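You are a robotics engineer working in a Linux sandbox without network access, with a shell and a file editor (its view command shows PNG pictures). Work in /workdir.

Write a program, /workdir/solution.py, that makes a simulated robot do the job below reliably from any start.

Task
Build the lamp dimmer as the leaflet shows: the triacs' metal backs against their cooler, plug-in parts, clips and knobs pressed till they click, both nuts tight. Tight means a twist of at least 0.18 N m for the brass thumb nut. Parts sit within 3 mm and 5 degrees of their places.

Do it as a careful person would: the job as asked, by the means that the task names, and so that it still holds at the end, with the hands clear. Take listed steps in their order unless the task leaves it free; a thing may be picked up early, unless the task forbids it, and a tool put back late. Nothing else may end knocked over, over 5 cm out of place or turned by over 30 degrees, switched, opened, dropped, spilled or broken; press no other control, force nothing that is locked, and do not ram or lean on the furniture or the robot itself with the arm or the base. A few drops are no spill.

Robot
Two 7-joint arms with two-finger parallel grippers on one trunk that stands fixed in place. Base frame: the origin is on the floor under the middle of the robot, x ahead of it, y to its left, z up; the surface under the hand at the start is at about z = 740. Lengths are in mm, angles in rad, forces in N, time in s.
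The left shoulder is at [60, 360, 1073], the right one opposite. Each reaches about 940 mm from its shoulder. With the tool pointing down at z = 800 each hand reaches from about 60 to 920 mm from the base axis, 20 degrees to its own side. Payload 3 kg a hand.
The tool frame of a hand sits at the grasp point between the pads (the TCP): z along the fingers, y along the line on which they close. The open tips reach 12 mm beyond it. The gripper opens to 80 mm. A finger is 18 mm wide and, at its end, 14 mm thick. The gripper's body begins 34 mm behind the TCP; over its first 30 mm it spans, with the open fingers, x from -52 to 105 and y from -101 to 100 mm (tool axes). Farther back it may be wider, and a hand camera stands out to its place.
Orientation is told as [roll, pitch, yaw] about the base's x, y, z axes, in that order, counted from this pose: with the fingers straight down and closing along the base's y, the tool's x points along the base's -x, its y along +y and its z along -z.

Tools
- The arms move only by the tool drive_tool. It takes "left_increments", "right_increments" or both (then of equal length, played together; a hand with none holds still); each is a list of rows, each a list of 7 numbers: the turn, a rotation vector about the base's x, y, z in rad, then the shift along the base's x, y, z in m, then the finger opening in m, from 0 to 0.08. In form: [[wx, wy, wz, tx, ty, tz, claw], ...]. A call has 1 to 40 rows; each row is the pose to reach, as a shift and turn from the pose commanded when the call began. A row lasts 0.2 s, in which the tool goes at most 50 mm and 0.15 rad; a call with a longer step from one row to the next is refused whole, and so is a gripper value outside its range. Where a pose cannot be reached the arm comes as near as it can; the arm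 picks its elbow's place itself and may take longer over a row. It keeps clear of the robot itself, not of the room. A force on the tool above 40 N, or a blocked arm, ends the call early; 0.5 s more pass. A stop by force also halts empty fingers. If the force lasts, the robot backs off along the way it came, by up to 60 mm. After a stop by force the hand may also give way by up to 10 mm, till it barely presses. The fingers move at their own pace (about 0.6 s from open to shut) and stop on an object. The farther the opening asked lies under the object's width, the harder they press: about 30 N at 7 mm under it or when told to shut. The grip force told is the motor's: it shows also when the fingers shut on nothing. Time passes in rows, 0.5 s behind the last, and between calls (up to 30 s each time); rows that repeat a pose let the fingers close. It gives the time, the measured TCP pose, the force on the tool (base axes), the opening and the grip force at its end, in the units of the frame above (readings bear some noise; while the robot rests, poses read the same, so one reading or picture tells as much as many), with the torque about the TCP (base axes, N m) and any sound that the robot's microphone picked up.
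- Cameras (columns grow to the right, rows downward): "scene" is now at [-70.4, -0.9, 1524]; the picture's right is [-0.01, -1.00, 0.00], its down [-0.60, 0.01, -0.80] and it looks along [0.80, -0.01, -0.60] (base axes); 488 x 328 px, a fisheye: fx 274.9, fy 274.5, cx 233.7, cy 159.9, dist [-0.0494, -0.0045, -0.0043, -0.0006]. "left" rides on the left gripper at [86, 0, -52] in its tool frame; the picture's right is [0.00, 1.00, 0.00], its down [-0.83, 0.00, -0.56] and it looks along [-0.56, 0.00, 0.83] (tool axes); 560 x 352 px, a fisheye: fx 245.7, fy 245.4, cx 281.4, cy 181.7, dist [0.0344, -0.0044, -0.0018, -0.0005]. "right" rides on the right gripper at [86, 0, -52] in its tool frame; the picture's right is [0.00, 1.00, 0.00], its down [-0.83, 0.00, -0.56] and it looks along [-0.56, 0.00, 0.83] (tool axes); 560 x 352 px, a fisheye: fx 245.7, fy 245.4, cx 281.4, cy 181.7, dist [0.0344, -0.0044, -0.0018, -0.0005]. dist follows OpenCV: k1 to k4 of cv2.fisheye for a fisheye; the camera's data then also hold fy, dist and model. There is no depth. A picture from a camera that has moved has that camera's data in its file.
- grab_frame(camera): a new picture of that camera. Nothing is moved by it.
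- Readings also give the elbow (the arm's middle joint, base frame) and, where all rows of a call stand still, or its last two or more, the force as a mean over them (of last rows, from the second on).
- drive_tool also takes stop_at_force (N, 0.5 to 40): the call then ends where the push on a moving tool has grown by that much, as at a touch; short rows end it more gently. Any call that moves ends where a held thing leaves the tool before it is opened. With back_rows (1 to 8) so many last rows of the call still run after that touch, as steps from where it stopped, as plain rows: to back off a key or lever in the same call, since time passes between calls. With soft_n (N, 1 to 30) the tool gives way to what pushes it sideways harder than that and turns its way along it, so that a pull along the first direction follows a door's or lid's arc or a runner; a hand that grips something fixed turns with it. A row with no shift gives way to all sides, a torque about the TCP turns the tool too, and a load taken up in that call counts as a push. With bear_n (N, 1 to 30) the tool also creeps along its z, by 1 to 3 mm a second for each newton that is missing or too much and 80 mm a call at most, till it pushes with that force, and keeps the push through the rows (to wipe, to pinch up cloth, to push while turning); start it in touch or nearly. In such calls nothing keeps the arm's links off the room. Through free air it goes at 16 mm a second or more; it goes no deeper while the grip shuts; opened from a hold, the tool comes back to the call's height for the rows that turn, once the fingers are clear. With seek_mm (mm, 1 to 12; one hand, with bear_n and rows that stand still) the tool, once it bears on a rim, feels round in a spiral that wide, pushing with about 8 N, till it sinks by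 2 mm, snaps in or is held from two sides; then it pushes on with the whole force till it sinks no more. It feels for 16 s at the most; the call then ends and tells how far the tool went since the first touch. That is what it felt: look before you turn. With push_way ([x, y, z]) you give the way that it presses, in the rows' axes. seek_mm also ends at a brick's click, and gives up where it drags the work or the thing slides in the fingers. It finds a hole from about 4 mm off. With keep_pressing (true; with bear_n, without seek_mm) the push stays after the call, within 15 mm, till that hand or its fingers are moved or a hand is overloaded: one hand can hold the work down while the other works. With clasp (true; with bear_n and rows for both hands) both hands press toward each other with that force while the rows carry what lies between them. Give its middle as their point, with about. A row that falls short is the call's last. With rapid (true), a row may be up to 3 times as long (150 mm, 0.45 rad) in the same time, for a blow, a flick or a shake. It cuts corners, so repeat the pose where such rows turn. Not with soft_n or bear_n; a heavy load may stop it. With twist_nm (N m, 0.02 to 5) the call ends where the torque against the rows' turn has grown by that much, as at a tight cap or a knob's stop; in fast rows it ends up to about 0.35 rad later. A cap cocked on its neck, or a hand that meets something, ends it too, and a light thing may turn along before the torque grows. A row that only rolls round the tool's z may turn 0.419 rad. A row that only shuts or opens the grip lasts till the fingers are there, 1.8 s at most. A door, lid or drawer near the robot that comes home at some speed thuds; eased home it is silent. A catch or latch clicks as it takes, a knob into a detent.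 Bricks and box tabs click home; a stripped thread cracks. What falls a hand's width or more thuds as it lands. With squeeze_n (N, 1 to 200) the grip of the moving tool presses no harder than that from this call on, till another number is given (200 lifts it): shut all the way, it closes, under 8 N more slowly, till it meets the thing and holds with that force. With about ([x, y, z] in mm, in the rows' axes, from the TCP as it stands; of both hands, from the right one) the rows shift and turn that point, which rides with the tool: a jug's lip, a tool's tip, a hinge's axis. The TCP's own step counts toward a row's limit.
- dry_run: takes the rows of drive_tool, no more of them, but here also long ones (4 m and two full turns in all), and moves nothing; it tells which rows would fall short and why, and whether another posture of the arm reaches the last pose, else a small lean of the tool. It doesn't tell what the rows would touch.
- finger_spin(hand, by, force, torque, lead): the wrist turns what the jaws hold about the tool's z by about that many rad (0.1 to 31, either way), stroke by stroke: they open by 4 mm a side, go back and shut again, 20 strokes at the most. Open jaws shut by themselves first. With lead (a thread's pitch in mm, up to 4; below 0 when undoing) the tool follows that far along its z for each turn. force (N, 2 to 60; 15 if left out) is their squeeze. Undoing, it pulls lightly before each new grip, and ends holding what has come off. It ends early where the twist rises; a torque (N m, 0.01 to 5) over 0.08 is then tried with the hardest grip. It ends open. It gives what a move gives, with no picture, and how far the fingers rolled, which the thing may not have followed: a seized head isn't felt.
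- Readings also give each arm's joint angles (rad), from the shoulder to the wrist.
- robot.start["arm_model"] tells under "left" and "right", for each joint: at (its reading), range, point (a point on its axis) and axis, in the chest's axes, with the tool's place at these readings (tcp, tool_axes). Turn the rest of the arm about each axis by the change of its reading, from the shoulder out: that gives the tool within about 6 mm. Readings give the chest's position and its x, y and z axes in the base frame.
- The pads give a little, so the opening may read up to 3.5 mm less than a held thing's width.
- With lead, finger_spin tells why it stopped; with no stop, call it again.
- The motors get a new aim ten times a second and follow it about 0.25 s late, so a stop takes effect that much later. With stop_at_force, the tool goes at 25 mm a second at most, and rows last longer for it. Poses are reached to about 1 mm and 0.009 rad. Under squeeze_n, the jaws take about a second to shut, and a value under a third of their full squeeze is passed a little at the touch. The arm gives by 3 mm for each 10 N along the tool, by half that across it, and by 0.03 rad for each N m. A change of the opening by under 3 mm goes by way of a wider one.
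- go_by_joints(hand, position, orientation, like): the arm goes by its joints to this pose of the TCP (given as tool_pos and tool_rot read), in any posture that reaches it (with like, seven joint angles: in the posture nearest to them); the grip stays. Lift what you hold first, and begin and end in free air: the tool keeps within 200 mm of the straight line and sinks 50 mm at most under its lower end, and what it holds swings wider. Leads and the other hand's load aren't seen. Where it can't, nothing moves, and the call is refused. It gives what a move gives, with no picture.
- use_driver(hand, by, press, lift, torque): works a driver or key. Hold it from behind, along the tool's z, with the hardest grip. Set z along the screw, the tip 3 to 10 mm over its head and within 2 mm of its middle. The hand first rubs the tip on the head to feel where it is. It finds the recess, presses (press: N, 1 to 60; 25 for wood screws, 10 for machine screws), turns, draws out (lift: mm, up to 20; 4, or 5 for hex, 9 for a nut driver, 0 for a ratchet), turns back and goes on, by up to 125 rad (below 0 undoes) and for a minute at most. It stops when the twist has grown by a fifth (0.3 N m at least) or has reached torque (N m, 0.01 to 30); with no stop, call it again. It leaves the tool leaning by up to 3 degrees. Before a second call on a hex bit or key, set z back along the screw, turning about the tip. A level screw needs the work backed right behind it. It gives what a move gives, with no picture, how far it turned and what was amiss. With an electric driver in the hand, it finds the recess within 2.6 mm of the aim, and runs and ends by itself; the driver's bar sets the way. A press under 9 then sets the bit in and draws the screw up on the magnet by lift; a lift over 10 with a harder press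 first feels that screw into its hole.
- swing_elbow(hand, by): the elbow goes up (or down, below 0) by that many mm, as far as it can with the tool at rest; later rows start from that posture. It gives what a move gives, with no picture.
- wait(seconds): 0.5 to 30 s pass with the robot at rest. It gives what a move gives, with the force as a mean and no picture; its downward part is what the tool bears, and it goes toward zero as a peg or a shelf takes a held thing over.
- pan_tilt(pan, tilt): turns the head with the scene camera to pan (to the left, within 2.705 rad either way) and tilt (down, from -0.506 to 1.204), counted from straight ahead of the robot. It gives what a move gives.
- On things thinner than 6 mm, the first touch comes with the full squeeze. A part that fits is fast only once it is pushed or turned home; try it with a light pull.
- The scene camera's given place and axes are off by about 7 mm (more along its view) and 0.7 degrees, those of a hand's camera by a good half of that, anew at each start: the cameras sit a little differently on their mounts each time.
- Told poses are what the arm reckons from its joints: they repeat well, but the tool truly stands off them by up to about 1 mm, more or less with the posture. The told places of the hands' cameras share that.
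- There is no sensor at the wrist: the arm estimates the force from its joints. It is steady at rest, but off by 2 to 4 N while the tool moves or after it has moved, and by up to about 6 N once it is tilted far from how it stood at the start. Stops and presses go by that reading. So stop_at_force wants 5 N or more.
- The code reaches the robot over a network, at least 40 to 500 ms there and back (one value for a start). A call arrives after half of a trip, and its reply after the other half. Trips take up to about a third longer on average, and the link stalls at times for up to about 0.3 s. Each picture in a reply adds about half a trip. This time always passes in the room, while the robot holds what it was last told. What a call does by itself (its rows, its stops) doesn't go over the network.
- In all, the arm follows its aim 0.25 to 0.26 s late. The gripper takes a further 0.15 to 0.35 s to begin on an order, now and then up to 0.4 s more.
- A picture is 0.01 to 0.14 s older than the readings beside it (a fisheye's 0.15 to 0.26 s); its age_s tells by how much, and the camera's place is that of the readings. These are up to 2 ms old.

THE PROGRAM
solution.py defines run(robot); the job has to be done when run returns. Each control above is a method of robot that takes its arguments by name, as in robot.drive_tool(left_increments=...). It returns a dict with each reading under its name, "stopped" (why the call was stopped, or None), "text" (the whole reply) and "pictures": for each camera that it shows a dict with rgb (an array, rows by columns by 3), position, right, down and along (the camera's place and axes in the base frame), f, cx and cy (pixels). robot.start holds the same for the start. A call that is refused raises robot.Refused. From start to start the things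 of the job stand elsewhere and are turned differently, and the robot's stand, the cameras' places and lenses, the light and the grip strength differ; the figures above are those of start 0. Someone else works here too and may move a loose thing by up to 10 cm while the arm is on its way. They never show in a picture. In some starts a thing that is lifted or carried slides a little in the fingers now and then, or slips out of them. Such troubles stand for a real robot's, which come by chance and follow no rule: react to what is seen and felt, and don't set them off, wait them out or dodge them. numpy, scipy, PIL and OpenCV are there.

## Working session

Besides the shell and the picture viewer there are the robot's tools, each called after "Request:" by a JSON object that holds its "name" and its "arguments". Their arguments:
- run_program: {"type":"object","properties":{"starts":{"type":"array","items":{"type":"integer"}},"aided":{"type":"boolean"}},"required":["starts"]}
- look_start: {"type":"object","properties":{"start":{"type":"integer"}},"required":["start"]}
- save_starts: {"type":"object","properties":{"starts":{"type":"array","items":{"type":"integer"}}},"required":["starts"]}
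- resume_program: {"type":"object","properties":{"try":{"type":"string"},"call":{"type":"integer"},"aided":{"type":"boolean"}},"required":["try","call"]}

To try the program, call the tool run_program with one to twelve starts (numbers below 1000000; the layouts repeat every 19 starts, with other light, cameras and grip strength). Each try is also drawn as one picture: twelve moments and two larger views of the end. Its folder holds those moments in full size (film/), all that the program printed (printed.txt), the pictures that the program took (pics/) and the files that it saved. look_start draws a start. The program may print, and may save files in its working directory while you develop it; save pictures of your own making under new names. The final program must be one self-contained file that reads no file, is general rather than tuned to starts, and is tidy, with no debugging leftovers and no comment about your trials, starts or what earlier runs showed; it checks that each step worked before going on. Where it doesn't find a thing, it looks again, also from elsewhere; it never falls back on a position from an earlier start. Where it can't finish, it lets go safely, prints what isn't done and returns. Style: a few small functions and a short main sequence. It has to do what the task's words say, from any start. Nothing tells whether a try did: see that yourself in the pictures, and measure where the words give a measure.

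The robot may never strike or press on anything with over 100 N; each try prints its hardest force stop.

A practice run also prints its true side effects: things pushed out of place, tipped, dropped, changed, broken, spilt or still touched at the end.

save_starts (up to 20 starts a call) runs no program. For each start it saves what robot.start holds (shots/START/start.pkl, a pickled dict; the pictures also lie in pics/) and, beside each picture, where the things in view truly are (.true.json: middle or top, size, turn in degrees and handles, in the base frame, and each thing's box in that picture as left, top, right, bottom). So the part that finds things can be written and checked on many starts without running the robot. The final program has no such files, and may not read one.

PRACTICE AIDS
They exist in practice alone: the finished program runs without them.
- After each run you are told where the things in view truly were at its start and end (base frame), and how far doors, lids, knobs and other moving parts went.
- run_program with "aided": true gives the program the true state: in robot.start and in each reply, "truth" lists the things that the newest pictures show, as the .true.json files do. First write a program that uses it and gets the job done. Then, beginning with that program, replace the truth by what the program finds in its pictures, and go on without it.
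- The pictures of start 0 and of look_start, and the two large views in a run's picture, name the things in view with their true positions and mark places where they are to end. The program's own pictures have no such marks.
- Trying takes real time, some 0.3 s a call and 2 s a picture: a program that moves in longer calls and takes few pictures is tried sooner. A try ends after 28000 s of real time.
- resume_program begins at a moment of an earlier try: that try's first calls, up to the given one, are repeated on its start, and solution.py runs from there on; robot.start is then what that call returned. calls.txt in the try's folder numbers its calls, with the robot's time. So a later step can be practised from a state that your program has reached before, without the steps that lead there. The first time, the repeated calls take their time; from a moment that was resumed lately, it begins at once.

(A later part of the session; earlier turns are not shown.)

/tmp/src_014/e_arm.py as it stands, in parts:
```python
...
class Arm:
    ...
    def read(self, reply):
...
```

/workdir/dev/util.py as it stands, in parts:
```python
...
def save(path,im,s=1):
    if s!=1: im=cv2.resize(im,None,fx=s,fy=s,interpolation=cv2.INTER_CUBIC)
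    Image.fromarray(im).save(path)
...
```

```bash
cd /workdir; cat src/d_kinds.py dev/lib.py dev/build.py dev/ed.py
```

```text
# ---------------------------------------------------------------- the kinds of parts

class Kind:
    """A kind of part.

    It is looked for by a colour, at some heights over the mat, leaning by up to tilt; folds turns about z
    leave it the same. Its seats lie in the board's frame; entry is how far over a seat it first touches."""

    def __init__(self, name, shape, colour, heights, tilt, folds, seats, entry, clicks=False):
        self.name, self.shape, self.colour, self.heights = name, shape, COLOUR[colour], heights
        self.folds, self.entry, self.clicks, self.large = folds, entry, clicks, shape.radius > 60
        self.seats = [shift(seats[0] * side, *seats[1:]) for side in (BOTH if seats[0] else (1,))]
        self.same = np.array([turn('z', 360 * k / folds) for k in range(folds)])
        marks = np.vstack([s.corners for s in shape.solids if s.colour == colour][:1 if colour == 'green' else None])
        self.mark, self.reach = (marks.min(0) + marks.max(0)) / 2, np.sqrt(np.sort(np.ptp(marks, axis=0))[1:].prod()) / 3.5
        step = 8 if self.large else 20
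        ups = np.vstack([[0, 0, 1], directions(41000 // step ** 2)])
        ups = np.array([frame(up) for up in ups[ups[:, 2] >= np.cos(np.radians(tilt))]])
        self.turns = (ups[:, None] @ [turn('z', a) for a in range(0, 360 // folds, step)]).reshape(-1, 4, 4) @ shift(*-self.mark)


# In the order of the leaflet.
KINDS = {kind.name: kind for kind in (
    Kind('board', BOARD, 'green', (8, 45), 50, 1, (0, 0, 0), 68),
    Kind('triac', TRIAC, 'slate', (-2, 26), 180, 1, (22, 26, 14), 12, clicks=True),
    Kind('cooler', COOLER, 'black', (8, 26), 180, 1, (0, 41.3, 0), 21),
    Kind('clip', CLIP, 'blue', (-2, 8), 180, 2, (22, 27.7, 22.4), 13, clicks=True),
    Kind('choke', CHOKE, 'coil', (-2, 8, 17), 180, 2, (58, -4, 9.9), 8, clicks=True),
    Kind('fuse', FUSE, 'red', (-2, 8, 17), 180, 2, (0, -43, 9.4), 8, clicks=True),
    Kind('capacitor', CAPACITOR, 'yellow', (-2, 8, 17), 180, 2, (21, -11, 9.8), 8, clicks=True),
    Kind('cover', COVER, 'black', (86, 130, 175), 30, 1, (0, 0, -9.8), 83),
    Kind('nut', NUT, 'brass', (-2, 8), 180, 18, (85, 0, 57.4), 9),
    Kind('knob', KNOB, 'black', (-2, 8), 180, 18, (40, -43, 60.2), 13, clicks=True))}


class Part(Thing):
    """A part of the dimmer, with how well the pictures agreed with its pose."""

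    def __init__(self, kind, T):
        super().__init__(kind.shape, T)
        self.kind, self.built_in, self.score, self.colour_fit, self.edge_fit = kind, False, 0, 0, 0

    @property
    def mark(self):
        return apply(self.T, self.kind.mark[None])[0]

    @property
    def fit(self):
        return self.edge_fit + self.colour_fit / 8

    @property
    def is_there(self):
        return self.edge_fit > .22 and self.colour_fit > .4 and self.fit > .5


class Ground:
    """The heights of the fixed things, to tell how well a pose rests on them."""

    def __init__(self, kit):
        grid = np.stack([*np.meshgrid(np.arange(-600., 600, 2), np.arange(-300., 500, 2), indexing='ij')], -1).reshape(-1, 2)
        things = [Thing(shape, np.eye(4)) for shape in (KIT, *HOLDERS)]
        depth = cast(things, np.c_[grid + 1, np.full(len(grid), 200.)], np.tile([0., 0, -1], (len(grid), 1)))[0]
        height = np.maximum(200 - depth, -8).reshape(600, 400)
        self.low, self.high, self.back = cv2.erode(height, np.ones((4, 4))), cv2.dilate(height, np.ones((5, 5))), inv(kit)
        self.kit = kit

    def prior(self, shape):
        """A cost for poses that sink into the ground or hang over it; pins may stick in foam."""
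        points = shape.wire[::len(shape.wire) // 120 + 1]

        def cost(poses):
            x, y, z = np.moveaxis(apply(self.back @ poses, points), -1, 0)
            cell = np.clip(x / 2 + 300, 0, 599).astype(int), np.clip(y / 2 + 150, 0, 399).astype(int)
            sunk = (np.minimum(self.low[cell], np.where(points[:, 2] < -1.7, 0, 99)) - z).max(1)
            hung = (z - self.high[cell]).min(1)
            return -min(shape.radius, 25) * (np.clip(sunk - .7, 0, 20) * 3 + np.clip(hung - 1.2, 0, 4) * 1.5)
        return cost


CUBE = np.array([pose(axes=axes) for axes in Rotation.create_group('O').as_matrix()])


def settle(kind, poses, patches, views, things, prior, *leeway):
    """Lays the first few different poses exactly on the edges; returns them as parts, best first."""
    parts, reaches = [], (14, 10, 7, 5, 3, 2, 2) if kind.large else (6, 4, 3, 2, 2) if kind.shape is COOLER else (3, 2, 2)
    for _ in range(3):
        if len(poses):
            T, evidence = measure(Thing(kind.shape, poses[0]), views, things, *leeway, reaches=reaches)
            poses = poses[apart(poses[:, None] @ kind.same, poses[0])[1].min(1) > 15]
            part, (gain, area) = Part(kind, T), fitness(kind.shape, patches, T[None])[:, 0]
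            part.score, part.colour_fit, part.edge_fit = gain + prior(T[None])[0], gain / (area + 20), evidence.sum() / (len(evidence) + 10)
            parts.append(part)
    parts.sort(key=lambda part: -part.score * (part.edge_fit if kind.large else 1))
    return parts[:1] + [part for part in parts if apart(part.T @ kind.same, parts[0].T)[1].min() > 25]


def track(part, views, things, mm=1., degrees=2., axes=np.eye(4)):
    """The part where the views show it: likely within the spreads of where it was, but maybe several times as far."""
    patches = [Patch(view, part.middle, part.shape.radius + 8 * np.max(mm) + 4, things) for view in views]
    centre, spread = pose(part.middle, axes[:3, :3]), spreads(mm, degrees)

    def prior(poses):
        change = inv(centre) @ poses @ inv(part.T) @ centre
        step = np.c_[change[:, :3, 3], Rotation.from_matrix(change[:, :3, :3]).as_rotvec()]
        return -1.5 * part.shape.radius * np.log1p((step / spread) ** 2 / 2).sum(1)

    same = settle(part.kind, part.T[None], patches, views, things, prior, mm, np.divide(degrees, 2), axes)[0]
    if part.kind.large:
        return same
    steps = RANDOM.normal(size=(800, 6)) * spread ** 2 / spreads(np.max(mm), np.max(degrees)) * np.linspace(0, 6, 800)[:, None]
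    poses, _ = climb(part.shape, patches, centre @ nudge(steps) @ inv(centre) @ part.T, np.max(mm), np.max(degrees), prior, 5, 14)
    moved = settle(part.kind, poses, patches, views, things, prior, mm, np.divide(degrees, 2), axes)[0]
    return moved if moved.score > same.score and moved.edge_fit > .8 * same.edge_fit else same


def scan(kind, place, views, things, prior):
    """Rough poses, in any turn, of a part whose coloured body lies near a place; also their scores and the patches."""
    patches = [Patch(view, place, norm(kind.shape.corners - kind.mark).max() + kind.reach + 6, things) for view in views]
    return *climb(kind.shape, patches, shift(*place) @ kind.turns, kind.reach * .6, 5 if kind.large else 12, prior, 8, 24 if kind.large else 12), patches


def discover(guess, views, things, prior):
    """The likely poses of a part that lies near a guess, in any turn, as parts."""
    kind, large = guess.kind, guess.kind.large
    poses, _, patches = scan(kind, guess.mark, views, things, prior)
    flips = shift(*kind.mark) @ (np.array([turn('z', 0), turn('z', 180)]) if large else CUBE) @ shift(*-kind.mark)
    starts = [poses, poses[0] @ flips, guess.T @ flips, shift(*Part(kind, poses[0]).mark) @ kind.turns]
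    poses, _ = climb(kind.shape, patches, np.vstack(starts), kind.reach * .3, 4 if large else 9, prior, 14, 20)
    return settle(kind, poses, patches, views, things, prior)


def warm_places(kinds, views, things, kit, levels):
    """Places where the kinds' colours show in all views and nothing known explains them."""
    xs, ys = np.arange(-560., 560, 3), np.arange(-200., 290, 3)
    planes = {z: apply(kit, np.stack([*np.meshgrid(xs, ys, indexing='ij'), np.full((len(xs), len(ys)), z)], -1))
              for kind in kinds for z in kind.heights + levels}
    heat, weights = {(kind, z): 0 for kind in kinds for z in kind.heights + levels}, dict.fromkeys(planes, .05)
    for view in views:
        grid = np.stack(np.meshgrid(*(np.arange(0., size, 2) for size in view.rgb.shape[1::-1])), -1)
        _, depth, gain = gains(view, view.rays(grid), things)
        for z, points in planes.items():
            where, far = (view.project(points) / 2).astype(np.float32), norm(points - view.eye)
            weight = (cv2.remap(depth.reshape(grid.shape[:2]), where, None, cv2.INTER_NEAREST) > far - 25) * (250 / far) ** 3
            weights[z] = weights[z] + weight
            for kind in (kind for kind in kinds if (kind, z) in heat):
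                heat[kind, z] += weight * cv2.remap(np.maximum(gain[:, kind.colour], -.5).reshape(grid.shape[:2]), where, None, cv2.INTER_LINEAR)
    sky = points.reshape(-1, 3) + [0, 0, 400 - z]
    roof = 400 - cast(things, sky, np.tile([0., 0, -1], (len(sky), 1)))[0].reshape(len(xs), len(ys))
    for kind in kinds:
        for heights in [[z] for z in kind.heights] if kind.large else [kind.heights + levels]:
            maps = np.array([cv2.GaussianBlur(heat[kind, z] / weights[z], None, kind.reach / 4)
                             * (roof < z + 5) * (z in kind.heights or roof > 11) for z in heights])
            top, reach = maps.max(0), 2 * int(kind.reach / 2) + 3
            peaks = np.argwhere((top == cv2.dilate(top, np.ones((reach, reach)))) & (top > .1))
            for i, j in sorted(peaks, key=lambda peak: -top[tuple(peak)])[:2 * len(kind.seats) + 8]:
                yield kind, planes[heights[maps[:, i, j].argmax()]][i, j]


def best_views(views, place, things, count):
    """The nearest views in which nothing known hides a place."""
    def hidden(view):
        return cast(things + view.hands, view.eye, unit(place - view.eye)[None])[0][0] < norm(place - view.eye) - 15
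    return sorted((view for view in views if view.shows(view.project(place), 15) and not hidden(view)),
                  key=lambda view: norm(place - view.eye))[:count]


def spot(wanted, views, things, ground, levels=(), ruled_out=()):
    """Finds parts of the wanted kinds, which are listed once for each part; on the kit also at more levels."""
    guesses, found, wanted = [], [], list(wanted)
    for kind, place in warm_places(list(dict.fromkeys(wanted)), views, things, ground.kit, levels):
        near = best_views(views, place, things, 5)
        if near:
            poses, score, _ = scan(kind, place, near, things, ground.prior(kind.shape))
            guesses.append((score[0], Part(kind, poses[0]), near))
    doubtful = []

    def take(part):
        if part.kind in wanted and not overlaps(part, found + things + [old for old in ruled_out if old.kind is part.kind]):
            wanted.remove(part.kind)
            found.append(part)

    for score, part, near in sorted(guesses, key=lambda guess: -guess[0]):
        on_table = abs(apply(ground.back, part.middle[None])[0, 0]) < 590 - part.shape.radius
        if part.kind in wanted and score > 100 and on_table and not overlaps(part, found):
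            part = discover(part, near, things + found, ground.prior(part.shape))[0]
            if part.is_there:
                take(part) if part.edge_fit > .38 else doubtful.append(part)
    for part in sorted(doubtful, key=lambda part: -part.edge_fit):
        take(part)
    return found


def overlaps(part, others):
    """Whether a pose is taken by another part, or is that of a picture on the leaflet."""
    parts = [other for other in others if isinstance(other, Part) and other.shape is not COVER]
    leaflet = [other for other in others if other.shape is LEAFLET]
    return (any(norm(part.middle - other.middle) < 10 for other in parts) or gaps(part.shape, part.T[None], parts)[0] < -3
            or gaps(part.shape, part.T[None], leaflet)[0] < (-12 if part.kind.large else 4))
import sys,os,glob,json,pickle,time
os.chdir('/workdir'); sys.path.insert(0,'/workdir/dev')
import util
from util import save,sheet
from PIL import Image
for _f in sorted(glob.glob('/workdir/src/*.py')): exec(compile(open(_f).read(),_f,'exec'),globals())
np.set_printoptions(precision=2,suppress=True,linewidth=170)
def oldviews(d):
    import ba
    P=ba.loadrun(d); cal=pickle.load(open(d+'/cal.pkl','rb')) if os.path.exists(d+'/cal.pkl') else None
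    V=[]
    for p in P:
        q=ba.fix(p,cal[p['cam']]) if cal else p
        v=View(p,pose(q['position'],util.camR(q)),[Thing(hand(round(p["w"]*2)/2),pose(p["tp"],p["tR"]))],(150,150,140)); v.name=p['name']; v.cam=p['cam']; v.tool=pose(p['tp'],p['tR']); v.w=p['w']
        v.told=pose(p['position'],util.camR(p))
        V.append(v)
    return V
def draw(view,things,others=(),s=3,crop=None,gamma=.7,res=False):
    im=(255*np.clip(view.rgb*.6,0,1)**gamma).astype(np.uint8)
    im=cv2.resize(im,None,fx=s,fy=s,interpolation=cv2.INTER_CUBIC)
    for t in things:
        pt,px,n,c=outline(view,t,[o for o in list(things)+list(others) if o is not t]+view.hands,3000)
        for p in px: cv2.circle(im,tuple(np.round(((p+.5)*s-.5)*16).astype(int)),10,(255,0,255),-1,cv2.LINE_AA,4)
    if crop is not None:
        if isinstance(crop,(int,float)):
            c=view.project(things[0].middle); crop=(c[0]-crop,c[1]-crop,c[0]+crop,c[1]+crop)
        x0,y0,x1,y1=[int(a*s) for a in crop]; im=np.pad(im,((900,900),(900,900),(0,0)))[y0+900:y1+900,x0+900:x1+900]
    return im
def show(T): 
    return '%s rpy %s'%(T[:3,3].round(2),Rotation.from_matrix(T[:3,:3]).as_euler('xyz',degrees=True).round(2))
def fit_dims(build,p,frames,views,others,reaches=(5,4,3,3,2,2,2),spread=2.,spacing=1.5,extra=None):
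    """build(**p) -> solids; frames: one pose per view (or one for all); fits all entries of p"""
    p=dict(p); keys=list(p)
    if isinstance(frames,np.ndarray) and frames.ndim==2: frames=[frames]*len(views)
    for r in reaches:
        S=build(**p); sh=[Shape([s],spacing) for s in S]; idx=[i for i,s in enumerate(S) if not s.faint]
        D=[]
        for k in keys:
            S2=build(**{**p,k:p[k]+.05}); d=[]
            for a,b in zip(S,S2):
                A=np.eye(4); A[:3]=np.linalg.lstsq(np.c_[a.corners,np.ones(len(a.corners))],b.corners,rcond=None)[0].T; d.append((A-np.eye(4))/.05)
            D.append(d)
        D=np.array(D); whole=Shape(S)
        def sights(step):
            A=np.eye(4)+np.tensordot(step,D,1)
            return [(v,v.T,Thing(sh[i],F@A[i]),[Thing(whole,F)]+others+v.hands) for v,F in zip(views,frames) for i in idx]
        st,e=adjust(sights,np.ones(len(keys))*spread,(r,))
        for k,s in zip(keys,st): p[k]+=s
    print({k:round(float(v),2) for k,v in p.items()},'ev %.2f n %d'%(e.mean(),len(e)))
    return p
class _A: pass
def unpack(d):
    v=View(dict(rgb=d['rgb'],f=d['focal'][0],fy=d['focal'][1],cx=d['centre'][0],cy=d['centre'][1],dist=d['bend'][:-1][::-1]),d['T'],[Thing(LINK if isinstance(w,str) else hand(round(w*2)/2),T) for w,T in d['hands']],d['white'])
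    v.tool=d['tool']; v.side=d['side']; return v
def collected(d):
    D=pickle.load(open(d+'/views.pkl','rb')); D['survey']=[unpack(v) for v in D['survey']]; D['close']=[(t,[unpack(v) for v in s]) for t,s in D['close']]
    D['fixed']=[Thing(s,D['kit']) for s in (KIT,TABLE,WALL,*HOLDERS)]; return D
NAMES={'dimmer board':'board','dimmer cover':'cover','triac cooler':'cooler','power triac':'triac','spring clip':'clip','ring choke':'choke','plug-in fuse':'fuse','mains capacitor':'capacitor','brass thumb nut':'nut','dimmer knob':'knob'}
RUNS=['runs/009_start2']+['runs/010_start%d'%s for s in (0,3,7,9,12,16,20,32)]
def tilt_yaw(T): return np.degrees(np.arccos(np.clip(T[2,2],-1,1))),np.degrees(np.arctan2(T[1,0],T[0,0]))

def stream(f):
    f=open(f,'rb')
    while True:
        try: yield pickle.load(f)
        except (EOFError,pickle.UnpicklingError): return
def unmeta(m):
    k,T=m
    return Part(KINDS[k],T) if isinstance(k,str) else Thing([KIT,TABLE,WALL,LEAFLET,LINK,*HOLDERS][k],T) if isinstance(k,int) else Thing(hand(round(k*2)/2),T)
def cases(d,want=lambda c:True):
    rec=open(d+'/record.bin','rb')
    for c in stream(d+'/cases.bin'):
        c['kind']=c['part'] and c['part'][0]
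        if not want(c): continue
        V=[]
        for m in c['views']:
            rec.seek(m['at']); v=View(pickle.load(rec)[2]['pictures'][m['side']],m['T'],[unmeta(h) for h in m['hands']],m['white']); v.tool=m['tool']; v.side=m['side']; V.append(v)
        c['views']=V; c['things']=[unmeta(t) for t in c['things']]; c['part']=c['part'] and unmeta(c['part']); c['kit']=c['things'][0].T
        yield c
def terr(p,truth):
    c=[t for t in truth or [] if NAMES.get(t['name'])==p.kind.name]
    if not c: return np.full(3,np.nan),np.nan
    t=min(c,key=lambda t:norm(p.middle-t['centre'])); return np.array(t['centre'])-p.middle,tilt_yaw(p.T)[0]-t['tilt']
class FakeRobot:
    class Refused(Exception): pass
    def __init__(s,start): s.start=start
def light(d):
    """the record without pictures"""
    f=d+'/light.pkl'
    if not os.path.exists(f):
        L=stream(d+'/record.bin'); start=next(L); out=[]
        for name,kw,r in L:
            if not isinstance(r,str): r.pop('pictures',None)
            out.append((name,kw,r))
        pickle.dump((start,out),open(f,'wb'))
    return pickle.load(open(f,'rb'))
def load_state(start,f):
    S=pickle.load(open(f,'rb')); cell=Cell(FakeRobot(start)); cell.set_kit(S['kit']); cell.leaflet=[Thing(LEAFLET,S['leaflet'])]
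    for name,T,b in S['parts']:
        p=Part(KINDS[name],T); p.built_in=b; cell.parts.append(p)
    for a,(m,w,q,T,aim,width,op) in zip(cell.arms,S['arms']): a.mount,a.white,a.q,a.T,a.aim,a.width,a.opening=m,w,q,T,aim,width,op
    cell.call=S['call']; return cell
import sys,glob,os
os.chdir('/workdir')
s=''.join(open(f).read() for f in sorted(glob.glob('src/*.py')))
if len(sys.argv)>1: s+=open('dev/record.py').read()+''.join(open('dev/'+f+'.py').read() for f in sys.argv[1:])
open('solution.py','w').write(s); compile(s,'solution.py','exec'); print(len(s.splitlines()),'lines')
import os; os.chdir('/workdir')
def sub(f,a,b):
    f='src/'+f+'.py' if '/' not in f else f
    s=open(f).read(); assert s.count(a)==1,(f,a,s.count(a)); open(f,'w').write(s.replace(a,b))
def between(f,a,b,new):
    f='src/'+f+'.py' if '/' not in f else f
    s=open(f).read(); i=s.index(a); j=s.index(b,i) if b else len(s); open(f,'w').write(s[:i]+new+s[j:])
```

```bash
cd /workdir; cat dev/record.py dev/evalodd.py dev/evalplan.py; ls runs; ls runs/014_start0; for s in 0 1; do echo ==== $s; grep -n -v "^\[[0-9]*\]    [0-9]* " runs/014_start$s/log.txt | cut -c1-170 | grep -v spin | head -90; done
```

```text
_calls = []
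class Recorder:
    """development only: keeps every call and reply"""
    def __init__(self, robot):
        import pickle
        self.r, self.start, self.Refused, self.log = robot, robot.start, robot.Refused, _calls
        self.f = open('record.bin', 'wb'); pickle.dump(dict(self.start), self.f)
    def __getattr__(self, name):
        import pickle
        def call(**kw):
            try:
                reply = getattr(self.r, name)(**kw)
            except self.Refused as e:
                self.log.append((name, None, str(e))); pickle.dump((name, kw, str(e)), self.f); raise
            self.log.append((name, self.f.tell(), {k: v for k, v in reply.items() if k in ('truth', 'time')}))
            pickle.dump((name, kw, dict(reply)), self.f); self.f.flush()
            return reply
        return call
def show(T):
    return '%s %s' % (T[:3, 3].round(1).tolist(), Rotation.from_matrix(T[:3, :3]).as_euler('xyz', degrees=True).round(1).tolist())
def recorded(main):
    def run(robot):
        import time, traceback, resource
        r = Recorder(robot); t = time.process_time()
        try: main(r)
        except Exception: traceback.print_exc(file=__import__('sys').stdout)
        finally: print('cpu %.0f s, %d MB' % (time.process_time() - t, resource.getrusage(0).ru_maxrss / 1000))
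    return run
exec(open('/workdir/dev/lib.py').read())
start=light('runs/013_start16')[0]
def rest(kind,R,x,y,cell,yaw):
    T=turn('z',yaw)@R; p=Part(kind,T); T=shift(*(apply(cell.kit,np.array([[x,y,0.]]))[0]-[*p.middle[:2],lowest(p,T)]))@T; return Part(kind,T)
for name,n,Rs in (('clip',4,[turn('x',97),turn('y',90)]),('nut',12,[turn('x',180),turn('x',60),turn('x',90)]),('knob',14,[turn('x',180),turn('x',90)]),('cooler',3,[turn('x',90),turn('x',-90),turn('x',180),turn('y',90)])):
    cell=load_state(start,'runs/013_start16/state_%02d.pkl'%n); cell.parts=cell.built; kind=KINDS[name]; seat=cell.built[0].T@kind.seats[0]
    for R in Rs:
        o=[]
        for (x,y),yaw in zip(((-200,20),(230,-10),(0,-110)),(20,130,250)):
            p=rest(kind,R,x,y,cell,yaw); cell.parts=cell.built+[p]
            pl=seat_options(cell,p,seat); r=plan(cell,p,pl)
            o.append('FAIL(%d,%d)'%(len(pl),len(pick_options(cell,p))) if not r else '%.1f+%.1f w%d>%d%s'%(r[0].cost,r[1].cost,r[0].width,r[1].width,'H' if r[0].arm is not r[1].arm else ''))
        print(name,show(R)[-18:],o,flush=True)
exec(open('/workdir/dev/lib.py').read())
class R: pass
for r in RUNS[int(sys.argv[1]):int(sys.argv[2])]:
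    D=collected(r); rob=R(); rob.start=pickle.load(open(r+'/record.pkl','rb'))[0]; cell=Cell(rob); cell.set_kit(D['kit']); cell.ground=Ground(cell.kit)
    cell.leaflet=[Thing(LEAFLET,find_leaflet(D['survey'],cell.kit))]
    cell.parts=[Part(KINDS[n],T) for n,T in pickle.load(open(r+'/parts.pkl','rb'))]
    print(r,len(cell.parts),D['kit'][:2,3].round())
    for n in KINDS:
        for p,s in zip([p for p in cell.parts if p.kind.name==n],KINDS[n].seats):
            seat=cell.kit@shift(z=21.6)@s; t=time.time()
            if not sys.argv[3:] or n in sys.argv[3:]:
                pl=seat_options(cell,p,seat); t1=time.time()-t; o=plan(cell,p,pl); txt='FAIL %d %d'%(len(pl),len(pick_options(cell,p))) if not o else ''
                if o:
                    a,b=o; txt='%.1f+%.1f %s w%d tilt %.0f %s'%(a.cost,b.cost,a.arm.side[0],a.width,tilt(a.tool),a.G[:3,3].round())+(' -> %s w%d gap %.1f h %.0f'%(b.arm.side[0],b.width,between_hands([o])[0],meeting(cell,p,a,b)[0][2,3]-748) if b.arm is not a.arm else '')+' place tilt %.0f %s'%(tilt(b.tool),b.G[:3,3].round())
                print('  %-9s tilt %3.0f %s %.1f/%.1fs'%(n,tilt_yaw(p.T)[0],txt,t1,time.time()-t),flush=True)
            p.T=seat
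002_start18
003_start18
004_start0
005_start18
006_start18
007_start11
008_start14
009_start2
010_start0
010_start12
010_start16
010_start20
010_start3
010_start32
010_start7
010_start9
011_start3
012_start12
012_start3
013_start0
013_start12
013_start16
013_start3
013_start7
013_start9
014_start0
014_start1
014_start3
014_start4
014_start7
014_start9
calls.txt
cases.bin
film
film.png
light.pkl
log.txt
ov
pics
printed.txt
record.bin
solution.py
state_00.pkl
state_01.pkl
state_02.pkl
state_03.pkl
state_04.pkl
state_05.pkl
state_06.pkl
state_07.pkl
state_08.pkl
state_09.pkl
state_10.pkl
state_11.pkl
==== 0
1:[32] SURVEY boar(262,121) cool(272,-41) cove(-307,136) capa(-91,-107) chok(-340,-146) nut(389,-130) nut(272,-138) chok(80,105) knob(-244,-83) capa(-291,-139) knob(-159,
2:[32] BOARD [0. 0. 0.]
4:[37]   plan 2.1+2.5 right w10/19 tilt 10 [ -2. -11.  15.] place tilt 10 [ -2. -11.  15.]
7:[47]   grasp w 9.8 of 10 F [-2.  2.  1.] g 30
8:[49] TROUBLE the right arm did not get there: stopped (right hand): the held thing left the tool; the commanded pose is now the measured one
9:[49]   -- clear_hands
10:[84] SURVEY boar(262,128) cool(272,-41) cove(-307,137) chok(-340,-146) capa(-91,-107) capa(-291,-139) nut(389,-130) nut(272,-138) chok(80,105) knob(-245,-83) knob(-160
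12:[90]   plan 2.3+2.4 right w10/19 tilt 11 [ -2. -11.  15.] place tilt 10 [ -2. -11.  15.]
15:[102]   grasp w 9.8 of 10 F [-2.  1.  0.] g 30
16:[104] TROUBLE the right arm did not get there: stopped (right hand): the held thing left the tool; the commanded pose is now the measured one
17:[104]   -- clear_hands
18:[139] SURVEY boar(262,112) cool(272,-40) cove(-307,137) chok(-340,-146) capa(-91,-107) nut(389,-129) capa(-291,-138) nut(272,-138) chok(80,105) knob(-244,-83) knob(-15
20:[144]   plan 2.4+2.2 right w10/19 tilt 10 [ 18. -11.  15.] place tilt 10 [ 18. -11.  15.]
23:[154]   grasp w 9.9 of 10 F [-1.  2.  1.] g 30
29:[175]   misfit [ 0.6 -0.4  0.6] 0.1 0.5837133915125605
30:[175] TRIAC [-22.  26.  14.]
33:[186]   plan 1.5+1.8 right w5/14 tilt 10 [ 1.  0. 18.] place tilt 10 [ 1.  0. 18.]
36:[196]   grasp w 4.2 of 5 F [-1.  1.  2.] g 31
43:[219]   misfit [0.4 0.2 0.7] 1.9 0.6648283789392053
44:[219] TRIAC [22. 26. 14.]
47:[227]   plan 1.6+1.7 right w5/14 tilt 10 [-1.  0. 18.] place tilt 10 [-1.  0. 18.]
50:[237]   grasp w 4.2 of 5 F [-1.  2.  0.] g 30
58:[265]   misfit [-0.   0.1  1.1] 0.5 1.111226376184959
59:[265] COOLER [ 0.  41.3  0. ]
61:[271]   plan 3.7+2.5 right w13/22 tilt 30 [40.  7. 15.] -> left w24 place tilt 0 [-0.  0. 38.]
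64:[281]   grasp w 12.5 of 13 F [-2.  2.  1.] g 30
65:[282]   -- hand_over
69:[296]   grasp w 24.1 of 24 F [-0. -2.  0.] g 30
77:[323]   misfit [-0.1 -0.5  0.4] 0.5 0.434420009809628
78:[323] CLIP [-22.   27.7  22.4]
80:[330]   plan 2.5+2.8 right w5/14 tilt 11 [ 2. -0. 29.] place tilt 10 [ 2. -0. 29.]
83:[340]   grasp w 5.2 of 5 F [-1.  2.  2.] g 30
89:[362]   misfit [ 0.3 -0.5  0.5] 0.8 0.53104568714582
90:[362] CLIP [22.  27.7 22.4]
92:[369]   plan 2.7+2.7 right w5/14 tilt 1 [-0.  0. 30.] place tilt 0 [-0.  0. 30.]
95:[379]   grasp w 5.2 of 5 F [-1.  2.  1.] g 30
101:[401]   misfit [ 0.4 -0.2  0.7] 1.7 0.6645156614995358
102:[401] CHOKE [-58.   -4.    9.9]
104:[407]   NO PLAN
107:[417]   grasp w 27.2 of 28 F [-1.  0.  1.] g 29
108:[418]   -- put_down
110:[423] TROUBLE the choke had no room to be taken
111:[423]   -- clear_hands
113:[430]   plan 5.0+4.7 right w28/37 tilt 15 [-9.  0. -2.] -> left w25 place tilt 10 [ 2. -0. 28.]
116:[440]   grasp w 27.2 of 28 F [0. 2. 2.] g 30
117:[441]   -- hand_over
121:[456]   grasp w 24.1 of 25 F [ 0. -1.  2.] g 30
128:[482]   misfit [ 0.8 -0.6 -0.4] 1.0 -0.3735888059077297
129:[482] CHOKE [58.  -4.   9.9]
131:[488]   NO PLAN
132:[488]   -- drag
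135:[494] TROUBLE the choke had no room to be taken
136:[494]   -- clear_hands
138:[501]   NO PLAN
139:[501]   -- drag
142:[507] TROUBLE the choke had no room to be taken
143:[507]   -- clear_hands
146:[548] SURVEY cove(-307,137) chok(-363,-164) capa(-91,-107) capa(-291,-138) nut(389,-129) nut(273,-138) knob(-244,-83) knob(-159,-51) fuse(-364,-100)
148:[553]   NO PLAN
149:[553]   -- drag
152:[559] TROUBLE the choke had no room to be taken
153:[559]   -- clear_hands
156:[602] SURVEY cove(-307,137) chok(-367,-164) capa(-91,-107) nut(389,-130) capa(-291,-138) nut(273,-138) knob(-244,-83) knob(-159,-51) fuse(-364,-100)
158:[607]   NO PLAN
159:[607]   -- drag
162:[613] TROUBLE the choke had no room to be taken
163:[613]   -- clear_hands
166:[656] SURVEY cove(-308,138) chok(-371,-165) capa(-91,-107) capa(-291,-138) nut(389,-130) nut(272,-137) knob(-159,-51) knob(-245,-83) fuse(-364,-100)
168:[661]   NO PLAN
169:[661]   -- drag
172:[667] TROUBLE the choke had no room to be taken
173:[667]   -- clear_hands
176:[709] SURVEY cove(-307,137) capa(-91,-107) capa(-291,-139) nut(389,-130) nut(273,-138) chok(-373,-164) knob(-244,-83) knob(-159,-51) fuse(-364,-100)
178:[714]   NO PLAN
179:[714]   -- drag
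182:[720] TROUBLE the choke had no room to be taken
183:[720] TROUBLE a choke could not be built in
184:[720] GIVING UP a choke could not be built in
185:[720]   -- clear_hands
186:[723] FUSE [  0.  -43.    9.4]
188:[727]   plan 2.4+4.7 left w18/27 tilt 3 [ -0. -13.   9.] -> right w24 place tilt 30 [ 0.  6. 12.]
191:[737]   grasp w 16.9 of 18 F [ 1. -2.  5.] g 30
192:[738]   -- hand_over
196:[752]   grasp w 23.4 of 24 F [0. 1. 5.] g 30
204:[779]   misfit [0.1 0.2 0.1] 1.9 0.11834815190582049
205:[779] CAPACITOR [-21.  -11.    9.8]
207:[785]   plan 3.6+4.8 right w26/35 tilt 1 [  0. -12.   2.] -> left w26 place tilt 10 [-0.  3. 26.]
210:[796]   grasp w 25.6 of 26 F [-1.  2.  0.] g 30
211:[797]   -- hand_over
215:[811]   grasp w 25.4 of 26 F [-2. -3.  4.] g 30
==== 1
1:[32] SURVEY boar(262,130) cove(-286,103) cool(371,-40) chok(118,-112) chok(-110,-179) nut(264,-114) capa(-133,56) nut(275,-182) capa(-292,-100) fuse(-122,-109) knob(-25
2:[32] BOARD [0. 0. 0.]
4:[37]   plan 2.5+2.5 right w10/19 tilt 10 [-18. -11.  14.] place tilt 20 [-18. -11.  14.]
7:[47]   grasp w 9.9 of 10 F [3. 0. 6.] g 20
15:[77]   misfit [-0.6  0.4  0.6] 0.1 0.5565740356607876
16:[77] TRIAC [-22.  26.  14.]
18:[83]   plan 1.5+1.8 right w5/14 tilt 10 [ 1.  0. 18.] place tilt 10 [ 1.  0. 18.]
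21:[93]   grasp w 4.2 of 5 F [ 1. -0.  2.] g 20
29:[121]   misfit [0.1 0.5 0.2] 1.7 0.20292558409619232
30:[121] TRIAC [22. 26. 14.]
32:[127]   plan 1.6+1.9 right w5/14 tilt 11 [-1.  0. 18.] place tilt 10 [-1.  0. 18.]
35:[137]   grasp w 4.2 of 5 F [3. 2. 2.] g 20
43:[165]   misfit [0.2 0.9 0.4] 1.8 0.3685432525835495
44:[165] COOLER [ 0.  41.3  0. ]
46:[171]   plan 4.0+2.2 right w13/22 tilt 40 [-40.   8.  18.] -> left w24 place tilt 0 [-0.  0. 36.]
49:[181]   grasp w 12.8 of 13 F [ 1. -2.  2.] g 21
50:[182]   -- hand_over
54:[196]   grasp w 24.3 of 24 F [ 4. -2.  1.] g 20
63:[231]   misfit [ 0.5 -0.3  0.4] 0.9 0.4324998138246201
64:[231] CLIP [-22.   27.7  22.4]
66:[238]   plan 2.5+2.5 right w5/14 tilt 1 [ 0. -0. 30.] place tilt 0 [ 0. -0. 30.]
69:[248]   grasp w 5.4 of 5 F [1. 0. 2.] g 20
75:[269]   misfit [ 0.2 -0.   0.3] 0.6 0.30428213389404846
76:[269] CLIP [22.  27.7 22.4]
78:[276]   plan 2.3+2.6 right w5/14 tilt 3 [-0.  0. 30.] place tilt 0 [-0.  0. 30.]
81:[286]   grasp w 5.4 of 5 F [2. 0. 3.] g 20
87:[308]   misfit [ 0.6 -0.3  0.2] 0.5 0.1496814198383163
88:[308] CHOKE [-58.   -4.    9.9]
90:[313]   plan 6.6+4.5 right w28/32 tilt 24 [-10.   0.   0.] -> left w25 place tilt 10 [ 2. -0. 28.]
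93:[324]   grasp w 27.5 of 28 F [2. 0. 3.] g 20
94:[325]   -- hand_over
98:[339]   grasp w 24.3 of 25 F [ 0. -0. -1.] g 20
107:[370]   misfit [-0.2 -0.3 -0.2] 0.3 -0.2487773928231718
108:[370] CHOKE [58.  -4.   9.9]
110:[376]   plan 5.8+4.6 left w28/37 tilt 45 [ 8.  0. -2.] -> right w25 place tilt 10 [-2.  0. 28.]
113:[389]   grasp w 27.5 of 28 F [ 3. -1.  2.] g 20
114:[390]   -- hand_over
119:[407]   grasp w 24.3 of 25 F [ 4. -0.  1.] g 20
130:[441] TROUBLE the choke did not stay in its seat
131:[441]   -- clear_hands
136:[462]   NO PLAN
137:[462]   -- drag
140:[468] TROUBLE the choke had no room to be taken
141:[468]   -- clear_hands
145:[481]   NO PLAN
146:[481]   -- drag
149:[489] TROUBLE the choke had no room to be taken
150:[489]   -- clear_hands
153:[501]   NO PLAN
154:[501]   -- drag
157:[507] TROUBLE the choke had no room to be taken
158:[507]   -- clear_hands
161:[517]   NO PLAN
166:[531] TROUBLE the capacitor is not where it was
167:[531]   grasp w 35.2 of 26 F [0. 0. 1.] g 0
168:[531]   -- clear_hands
170:[540]   NO PLAN
173:[548] TROUBLE there is no way to get at the part
174:[548] TROUBLE a choke could not be built in
175:[548] GIVING UP a choke could not be built in
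176:[548]   -- clear_hands
177:[551] FUSE [  0.  -43.    9.4]
179:[556]   plan 2.3+4.7 left w18/27 tilt 2 [ 0. 13.  9.] -> right w24 place tilt 30 [ 0. -8. 15.]
182:[567]   grasp w 17.0 of 18 F [2. 1. 2.] g 20
183:[568]   -- hand_over
187:[582]   grasp w 23.7 of 24 F [ 3. -1.  0.] g 20
195:[608]   misfit [-0.2  0.6  0. ] 1.3 0.04227354211047896
196:[608] CAPACITOR [-21.  -11.    9.8]
200:[623]   NO PLAN
201:[623]   -- drag
204:[629] TROUBLE the capacitor had no room to be taken
205:[629]   -- clear_hands
208:[640]   NO PLAN
209:[640]   -- drag
212:[647] TROUBLE the capacitor had no room to be taken
213:[647]   -- clear_hands
215:[654]   NO PLAN
216:[654]   -- drag
219:[660] TROUBLE the capacitor had no room to be taken
220:[660]   -- clear_hands
222:[667]   NO PLAN
223:[667]   -- drag
226:[673] TROUBLE the capacitor had no room to be taken
227:[673]   -- clear_hands
230:[715] SURVEY cove(-287,103) nut(264,-114) nut(275,-181) capa(-163,108) capa(-335,-70) knob(-254,-56) knob(-171,-31) chok(38,-4)
232:[721]   NO PLAN
235:[731]   grasp w 25.9 of 26 F [1. 1. 0.] g 20
236:[732]   -- put_down
238:[734] TROUBLE the left arm did not get there: stopped (left hand): the held thing left the tool; the commanded pose is now the measured one
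239:[734]   -- clear_hands
```

View /workdir/start0/pics/000_scene.png

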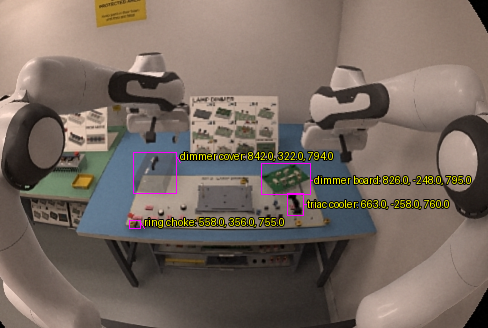

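```bash
cd /workdir; grep -n "study\|NO PLAN" runs/014_start0/log.txt | sed -n '8,22p' | cut -c1-140; grep -n "study\|NO PLAN" runs/014_start1/log.txt | sed -n '8,34p' | cut -c1-140; grep -c "NO PLAN" runs/01[34]_*/log.txt; cat dev/ovs.py
```

```text
60:[271]    31 study coole 3.2/0.69 [7153, 4481] true [-0.5, -1.4, -0.3] tilt 90/90
79:[330]    41 study clip 2.4/0.51 [746] true [-0.2, -0.5, 0.1] tilt 0/2
91:[369]    48 study clip 3.3/0.62 [1204] true [0.1, -0.6, 0.3] tilt 0/1
103:[407]    55 study choke 3.0/0.50 [2179] true [-0.3, -0.3, 0.4] tilt 93/95
104:[407]   NO PLAN
112:[430]    58 study choke 2.9/0.53 [1909] true [-0.8, -0.3, 0.3] tilt 93/95
130:[488]    68 study choke 2.6/0.49 [1730] true [-0.3, 0.3, 0.7] tilt 93/93
131:[488]   NO PLAN
137:[501]    69 study choke 2.2/0.53 [1492] true [-0.0, -0.1, 0.8] tilt 92/93
138:[501]   NO PLAN
144:[514]    70 study choke -3.8/0.13 [-1639, -1720] true [24.2, -67.9, -4.2] tilt 93/97
145:[516]    71 study choke -4.0/0.07 [-1707, -1852, -1858] true [-3.6, -67.8, -9.8] tilt 93/136
147:[553]    72 study choke 2.9/0.57 [1997] true [-0.1, 0.5, 0.6] tilt 93/95
148:[553]   NO PLAN
154:[567]    73 study choke -2.8/0.12 [-1320, -1573] true [48.7, -67.9, -5.6] tilt 93/114
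109:[376]    61 study choke 3.2/0.57 [2150] true [0.0, -1.0, -0.1] tilt 93/95
132:[452]    72 study choke 1.9/0.31 [1157] true [-0.8, 0.0, 1.5] tilt 39/44
133:[456]    73 study choke 2.1/0.35 [1301] true [-0.6, -0.1, 0.8] tilt 39/36
134:[459]    74 study choke 1.9/0.35 [1158] true [-0.4, -0.3, 0.4] tilt 39/40
135:[462]    75 study choke 2.0/0.38 [1088] true [-0.7, 0.0, 0.4] tilt 39/40
136:[462]   NO PLAN
142:[476]    76 study choke 2.0/0.35 [973] true [-0.8, -0.7, -0.4] tilt 40/37
143:[478]    77 study choke 2.0/0.41 [1092] true [-0.3, -1.0, -0.1] tilt 40/37
144:[481]    78 study choke 2.0/0.43 [1091] true [-0.4, -1.0, 0.4] tilt 40/41
145:[481]   NO PLAN
151:[499]    79 study choke 2.1/0.37 [1288] true [0.1, -0.1, -1.2] tilt 43/50
152:[501]    80 study choke 2.0/0.42 [1236] true [0.1, -0.9, -0.3] tilt 43/46
153:[501]   NO PLAN
159:[514]    81 study choke 2.2/0.42 [1362] true [0.2, -0.4, -0.7] tilt 43/44
160:[517]    82 study choke 2.1/0.44 [1141] true [0.1, -0.3, -0.9] tilt 43/43
161:[517]   NO PLAN
162:[523]    83 study capac 3.5/0.51 [2075, 1975] true [-0.1, 0.1, -0.1] tilt 90/89
163:[526]    84 study capac 3.2/0.52 [1930, 1750] true [-0.1, -0.1, -0.3] tilt 90/88
169:[540]    87 study choke 2.1/0.44 [1292] true [-0.2, -0.3, -0.3] tilt 43/43
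170:[540]   NO PLAN
171:[546]    88 study capac -3.2/0.11 [-962, -965, -1197] true [44.7, 47.1, -11.4] tilt 90/51
172:[548]    89 study capac -3.4/0.14 [-1187, -1278, -1400] true [57.2, 44.1, -15.7] tilt 90/117
178:[556]    90 study fuse 3.1/0.61 [1623] true [0.3, 0.1, 0.3] tilt 90/92
197:[616]    100 study capac -2.6/0.26 [-773, -794, -888] true [48.8, 42.4, -11.0] tilt 90/107
198:[618]    101 study capac -2.9/0.16 [-1042, -1135, -1203] true [57.7, 46.5, -10.9] tilt 90/122
199:[623]    102 study capac 3.7/0.57 [2154, 1867] true [-0.3, -0.4, -0.2] tilt 90/91
200:[623]   NO PLAN
runs/013_start0/log.txt:0
runs/013_start12/log.txt:4
runs/013_start16/log.txt:1
runs/013_start3/log.txt:3
runs/013_start7/log.txt:1
runs/013_start9/log.txt:1
runs/014_start0/log.txt:7
runs/014_start1/log.txt:12
runs/014_start3/log.txt:0
runs/014_start4/log.txt:1
runs/014_start7/log.txt:2
runs/014_start9/log.txt:1
import sys,glob
from PIL import Image
d=sys.argv[1]; a,b=int(sys.argv[2]),int(sys.argv[3])
fs=[f for f in sorted(glob.glob(d+'/ov/*.png')) if a<=int(f.split('/')[-1][:3])<=b]
W=1800; x=y=0; out=Image.new('RGB',(W,6000)); h=0
for f in fs:
    im=Image.open(f)
    if x+im.width>W: x=0; y+=h+4
    out.paste(im,(x,y)); x+=im.width; h=im.height
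out.crop((0,0,W,y+h)).save('/tmp/o.png')
```

```bash
cd /workdir; python3 - <<'E'
from PIL import Image
import glob
fs=[glob.glob('runs/014_start0/ov/%03d*'%n)[0] for n in (55,68,72)]+[glob.glob('runs/014_start1/ov/%03d*'%n)[0] for n in (75,102)]
import re,subprocess
for r in ('013_start12','013_start16','013_start3','013_start7','013_start9','014_start4','014_start7','014_start9'):
    L=open('runs/%s/log.txt'%r).read().splitlines()
    for i,l in enumerate(L):
        if 'NO PLAN' in l:
            m=re.search(r'\]\s+(\d+) study',L[i-1])
            print(r,L[i-1][:100],'|',L[i+1][:60],'|',L[i+3][:60])
            if m and 'NO PLAN' not in ' '.join(L[max(i-12,0):i]): fs.append(glob.glob('runs/%s/ov/%03d*'%(r,int(m.group(1))))[0])
W=1500; x=y=0; out=Image.new('RGB',(W,6000)); h=0
for f in fs:
    im=Image.open(f); im=im.crop((max(im.width-480,0),0,im.width,240))
    if x+im.width>W: x=0; y+=h+4
    out.paste(im,(x,y)); x+=im.width+10; h=im.height
out.crop((0,0,W,y+h)).save('/tmp/o.png'); print(fs)
E
```

```text
013_start12 [270]    44 study choke 2.5/0.53 [1709] true [-0.3, -0.0, -0.0] tilt 70/70 | [274]    45 grasp choke 3.5/0.62 moved 1.5 mm 1.1 deg true [ | [281]   grasp w 24.9 of 25 F [-2. -0.  2.] g 26
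013_start12 [659]    101 study capac 3.3/0.55 [1874, 1749] true [-0.0, -0.4, -0.7] tilt 90/90 | [663]    102 grasp capac 3.8/0.65 moved 0.3 mm 1.8 deg true  | [668]   grasp w 25.7 of 26 F [ 0. -1.  1.] g 27
013_start12 [797]    123 study capac 3.6/0.68 [2151, 1945] true [0.2, 0.2, 0.3] tilt 90/90 | [800]    124 grasp capac 3.3/0.63 moved 1.0 mm 0.4 deg true  | [807]   grasp w 25.3 of 26 F [-0. -1.  2.] g 27
013_start12 [1154]    170 study nut 3.1/0.38 [1041, 878] true [0.1, -1.2, 0.1] tilt 4/4 | [1161]    171 study knob 3.1/0.70 [1765] true [-0.1, 0.1, -1 | [1166]    173 grasp knob 2.9/0.74 moved 0.2 mm 1.8 deg true 
013_start16 [388]    56 study choke 3.1/0.53 [2043, 1102] true [0.1, 0.3, -0.2] tilt 97/97 | [388]   -- drag | [393]     bear {'bear_n': 7, 'push_way': [0, 0, -1], 'pace':
013_start3 [165]    23 study triac 1.6/0.38 [574, 436, 429] true [0.4, 7.3, -1.9] tilt 90/86 | [165]   -- drag | [171]     bear {'bear_n': 7, 'push_way': [0, 0, -1], 'pace':
013_start3 [181]    26 study triac 2.8/0.58 [971, 767, 688] true [-0.2, 0.3, -0.4] tilt 90/90 | [181]   -- drag | [186]     bear {'bear_n': 7, 'push_way': [0, 0, -1], 'pace':
013_start3 [192]    27 study triac 3.7/0.70 [1394, 975] true [-0.4, 0.1, -0.6] tilt 90/92 | [192]   -- drag | [197]     bear {'bear_n': 7, 'push_way': [0, 0, -1], 'pace':
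013_start7 [493]    61 study choke 2.9/0.56 [1858] true [0.2, -0.0, 0.2] tilt 93/96 | [496]    62 grasp choke 3.2/0.63 moved 1.1 mm 1.3 deg true [ | [503]   grasp w 24.8 of 25 F [-0. -0.  1.] g 28
013_start9 [612]    95 study capac 3.6/0.73 [2210, 1808] true [0.1, -0.2, -0.0] tilt 90/90 | [615]    96 grasp capac 3.5/0.80 moved 0.6 mm 0.3 deg true [ | [622]   grasp w 25.8 of 26 F [ 1.  1. -1.] g 23
014_start4 [308]    49 study choke 2.0/0.43 [1242] true [0.3, -1.4, -0.3] tilt 93/93 | [308]   -- drag | [315]     bear {'bear_n': 7, 'push_way': [0, 0, -1], 'pace':
014_start7 [303]    50 study choke 2.9/0.52 [1966] true [0.2, 0.2, 0.4] tilt 93/95 | [306]    51 grasp choke 3.2/0.66 moved 0.6 mm 0.5 deg true [ | [313]   grasp w 24.8 of 25 F [-1. -0.  0.] g 27
014_start7 [330]    53 study choke 2.7/0.56 [1932] true [0.4, -0.5, 0.2] tilt 93/95 | [334]    54 grasp choke 3.2/0.65 moved 0.3 mm 0.6 deg true [ | [341]   grasp w 24.1 of 25 F [ 0. -1.  2.] g 28
014_start9 [556]    87 study capac 3.7/0.74 [2179, 1805] true [-0.3, -0.6, -0.5] tilt 90/90 | [560]    88 grasp capac 3.6/0.79 moved 0.1 mm 0.7 deg true [ | [567]   grasp w 25.8 of 26 F [ 1.  1. -1.] g 23
['runs/014_start0/ov/055_study_choke.png', 'runs/014_start0/ov/068_study_choke.png', 'runs/014_start0/ov/072_study_choke.png', 'runs/014_start1/ov/075_study_choke.png', 'runs/014_start1/ov/102_study_capacitor.png', 'runs/013_start12/ov/044_study_choke.png', 'runs/013_start12/ov/101_study_capacitor.png', 'runs/013_start12/ov/123_study_capacitor.png', 'runs/013_start12/ov/170_study_nut.png', 'runs/013_start16/ov/056_study_choke.png', 'runs/013_start3/ov/023_study_triac.png', 'runs/013_start7/ov/061_study_choke.png', 'runs/013_start9/ov/095_study_capacitor.png', 'runs/014_start4/ov/049_study_choke.png', 'runs/014_start7/ov/050_study_choke.png',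 'runs/014_start9/ov/087_study_capacitor.png']
```

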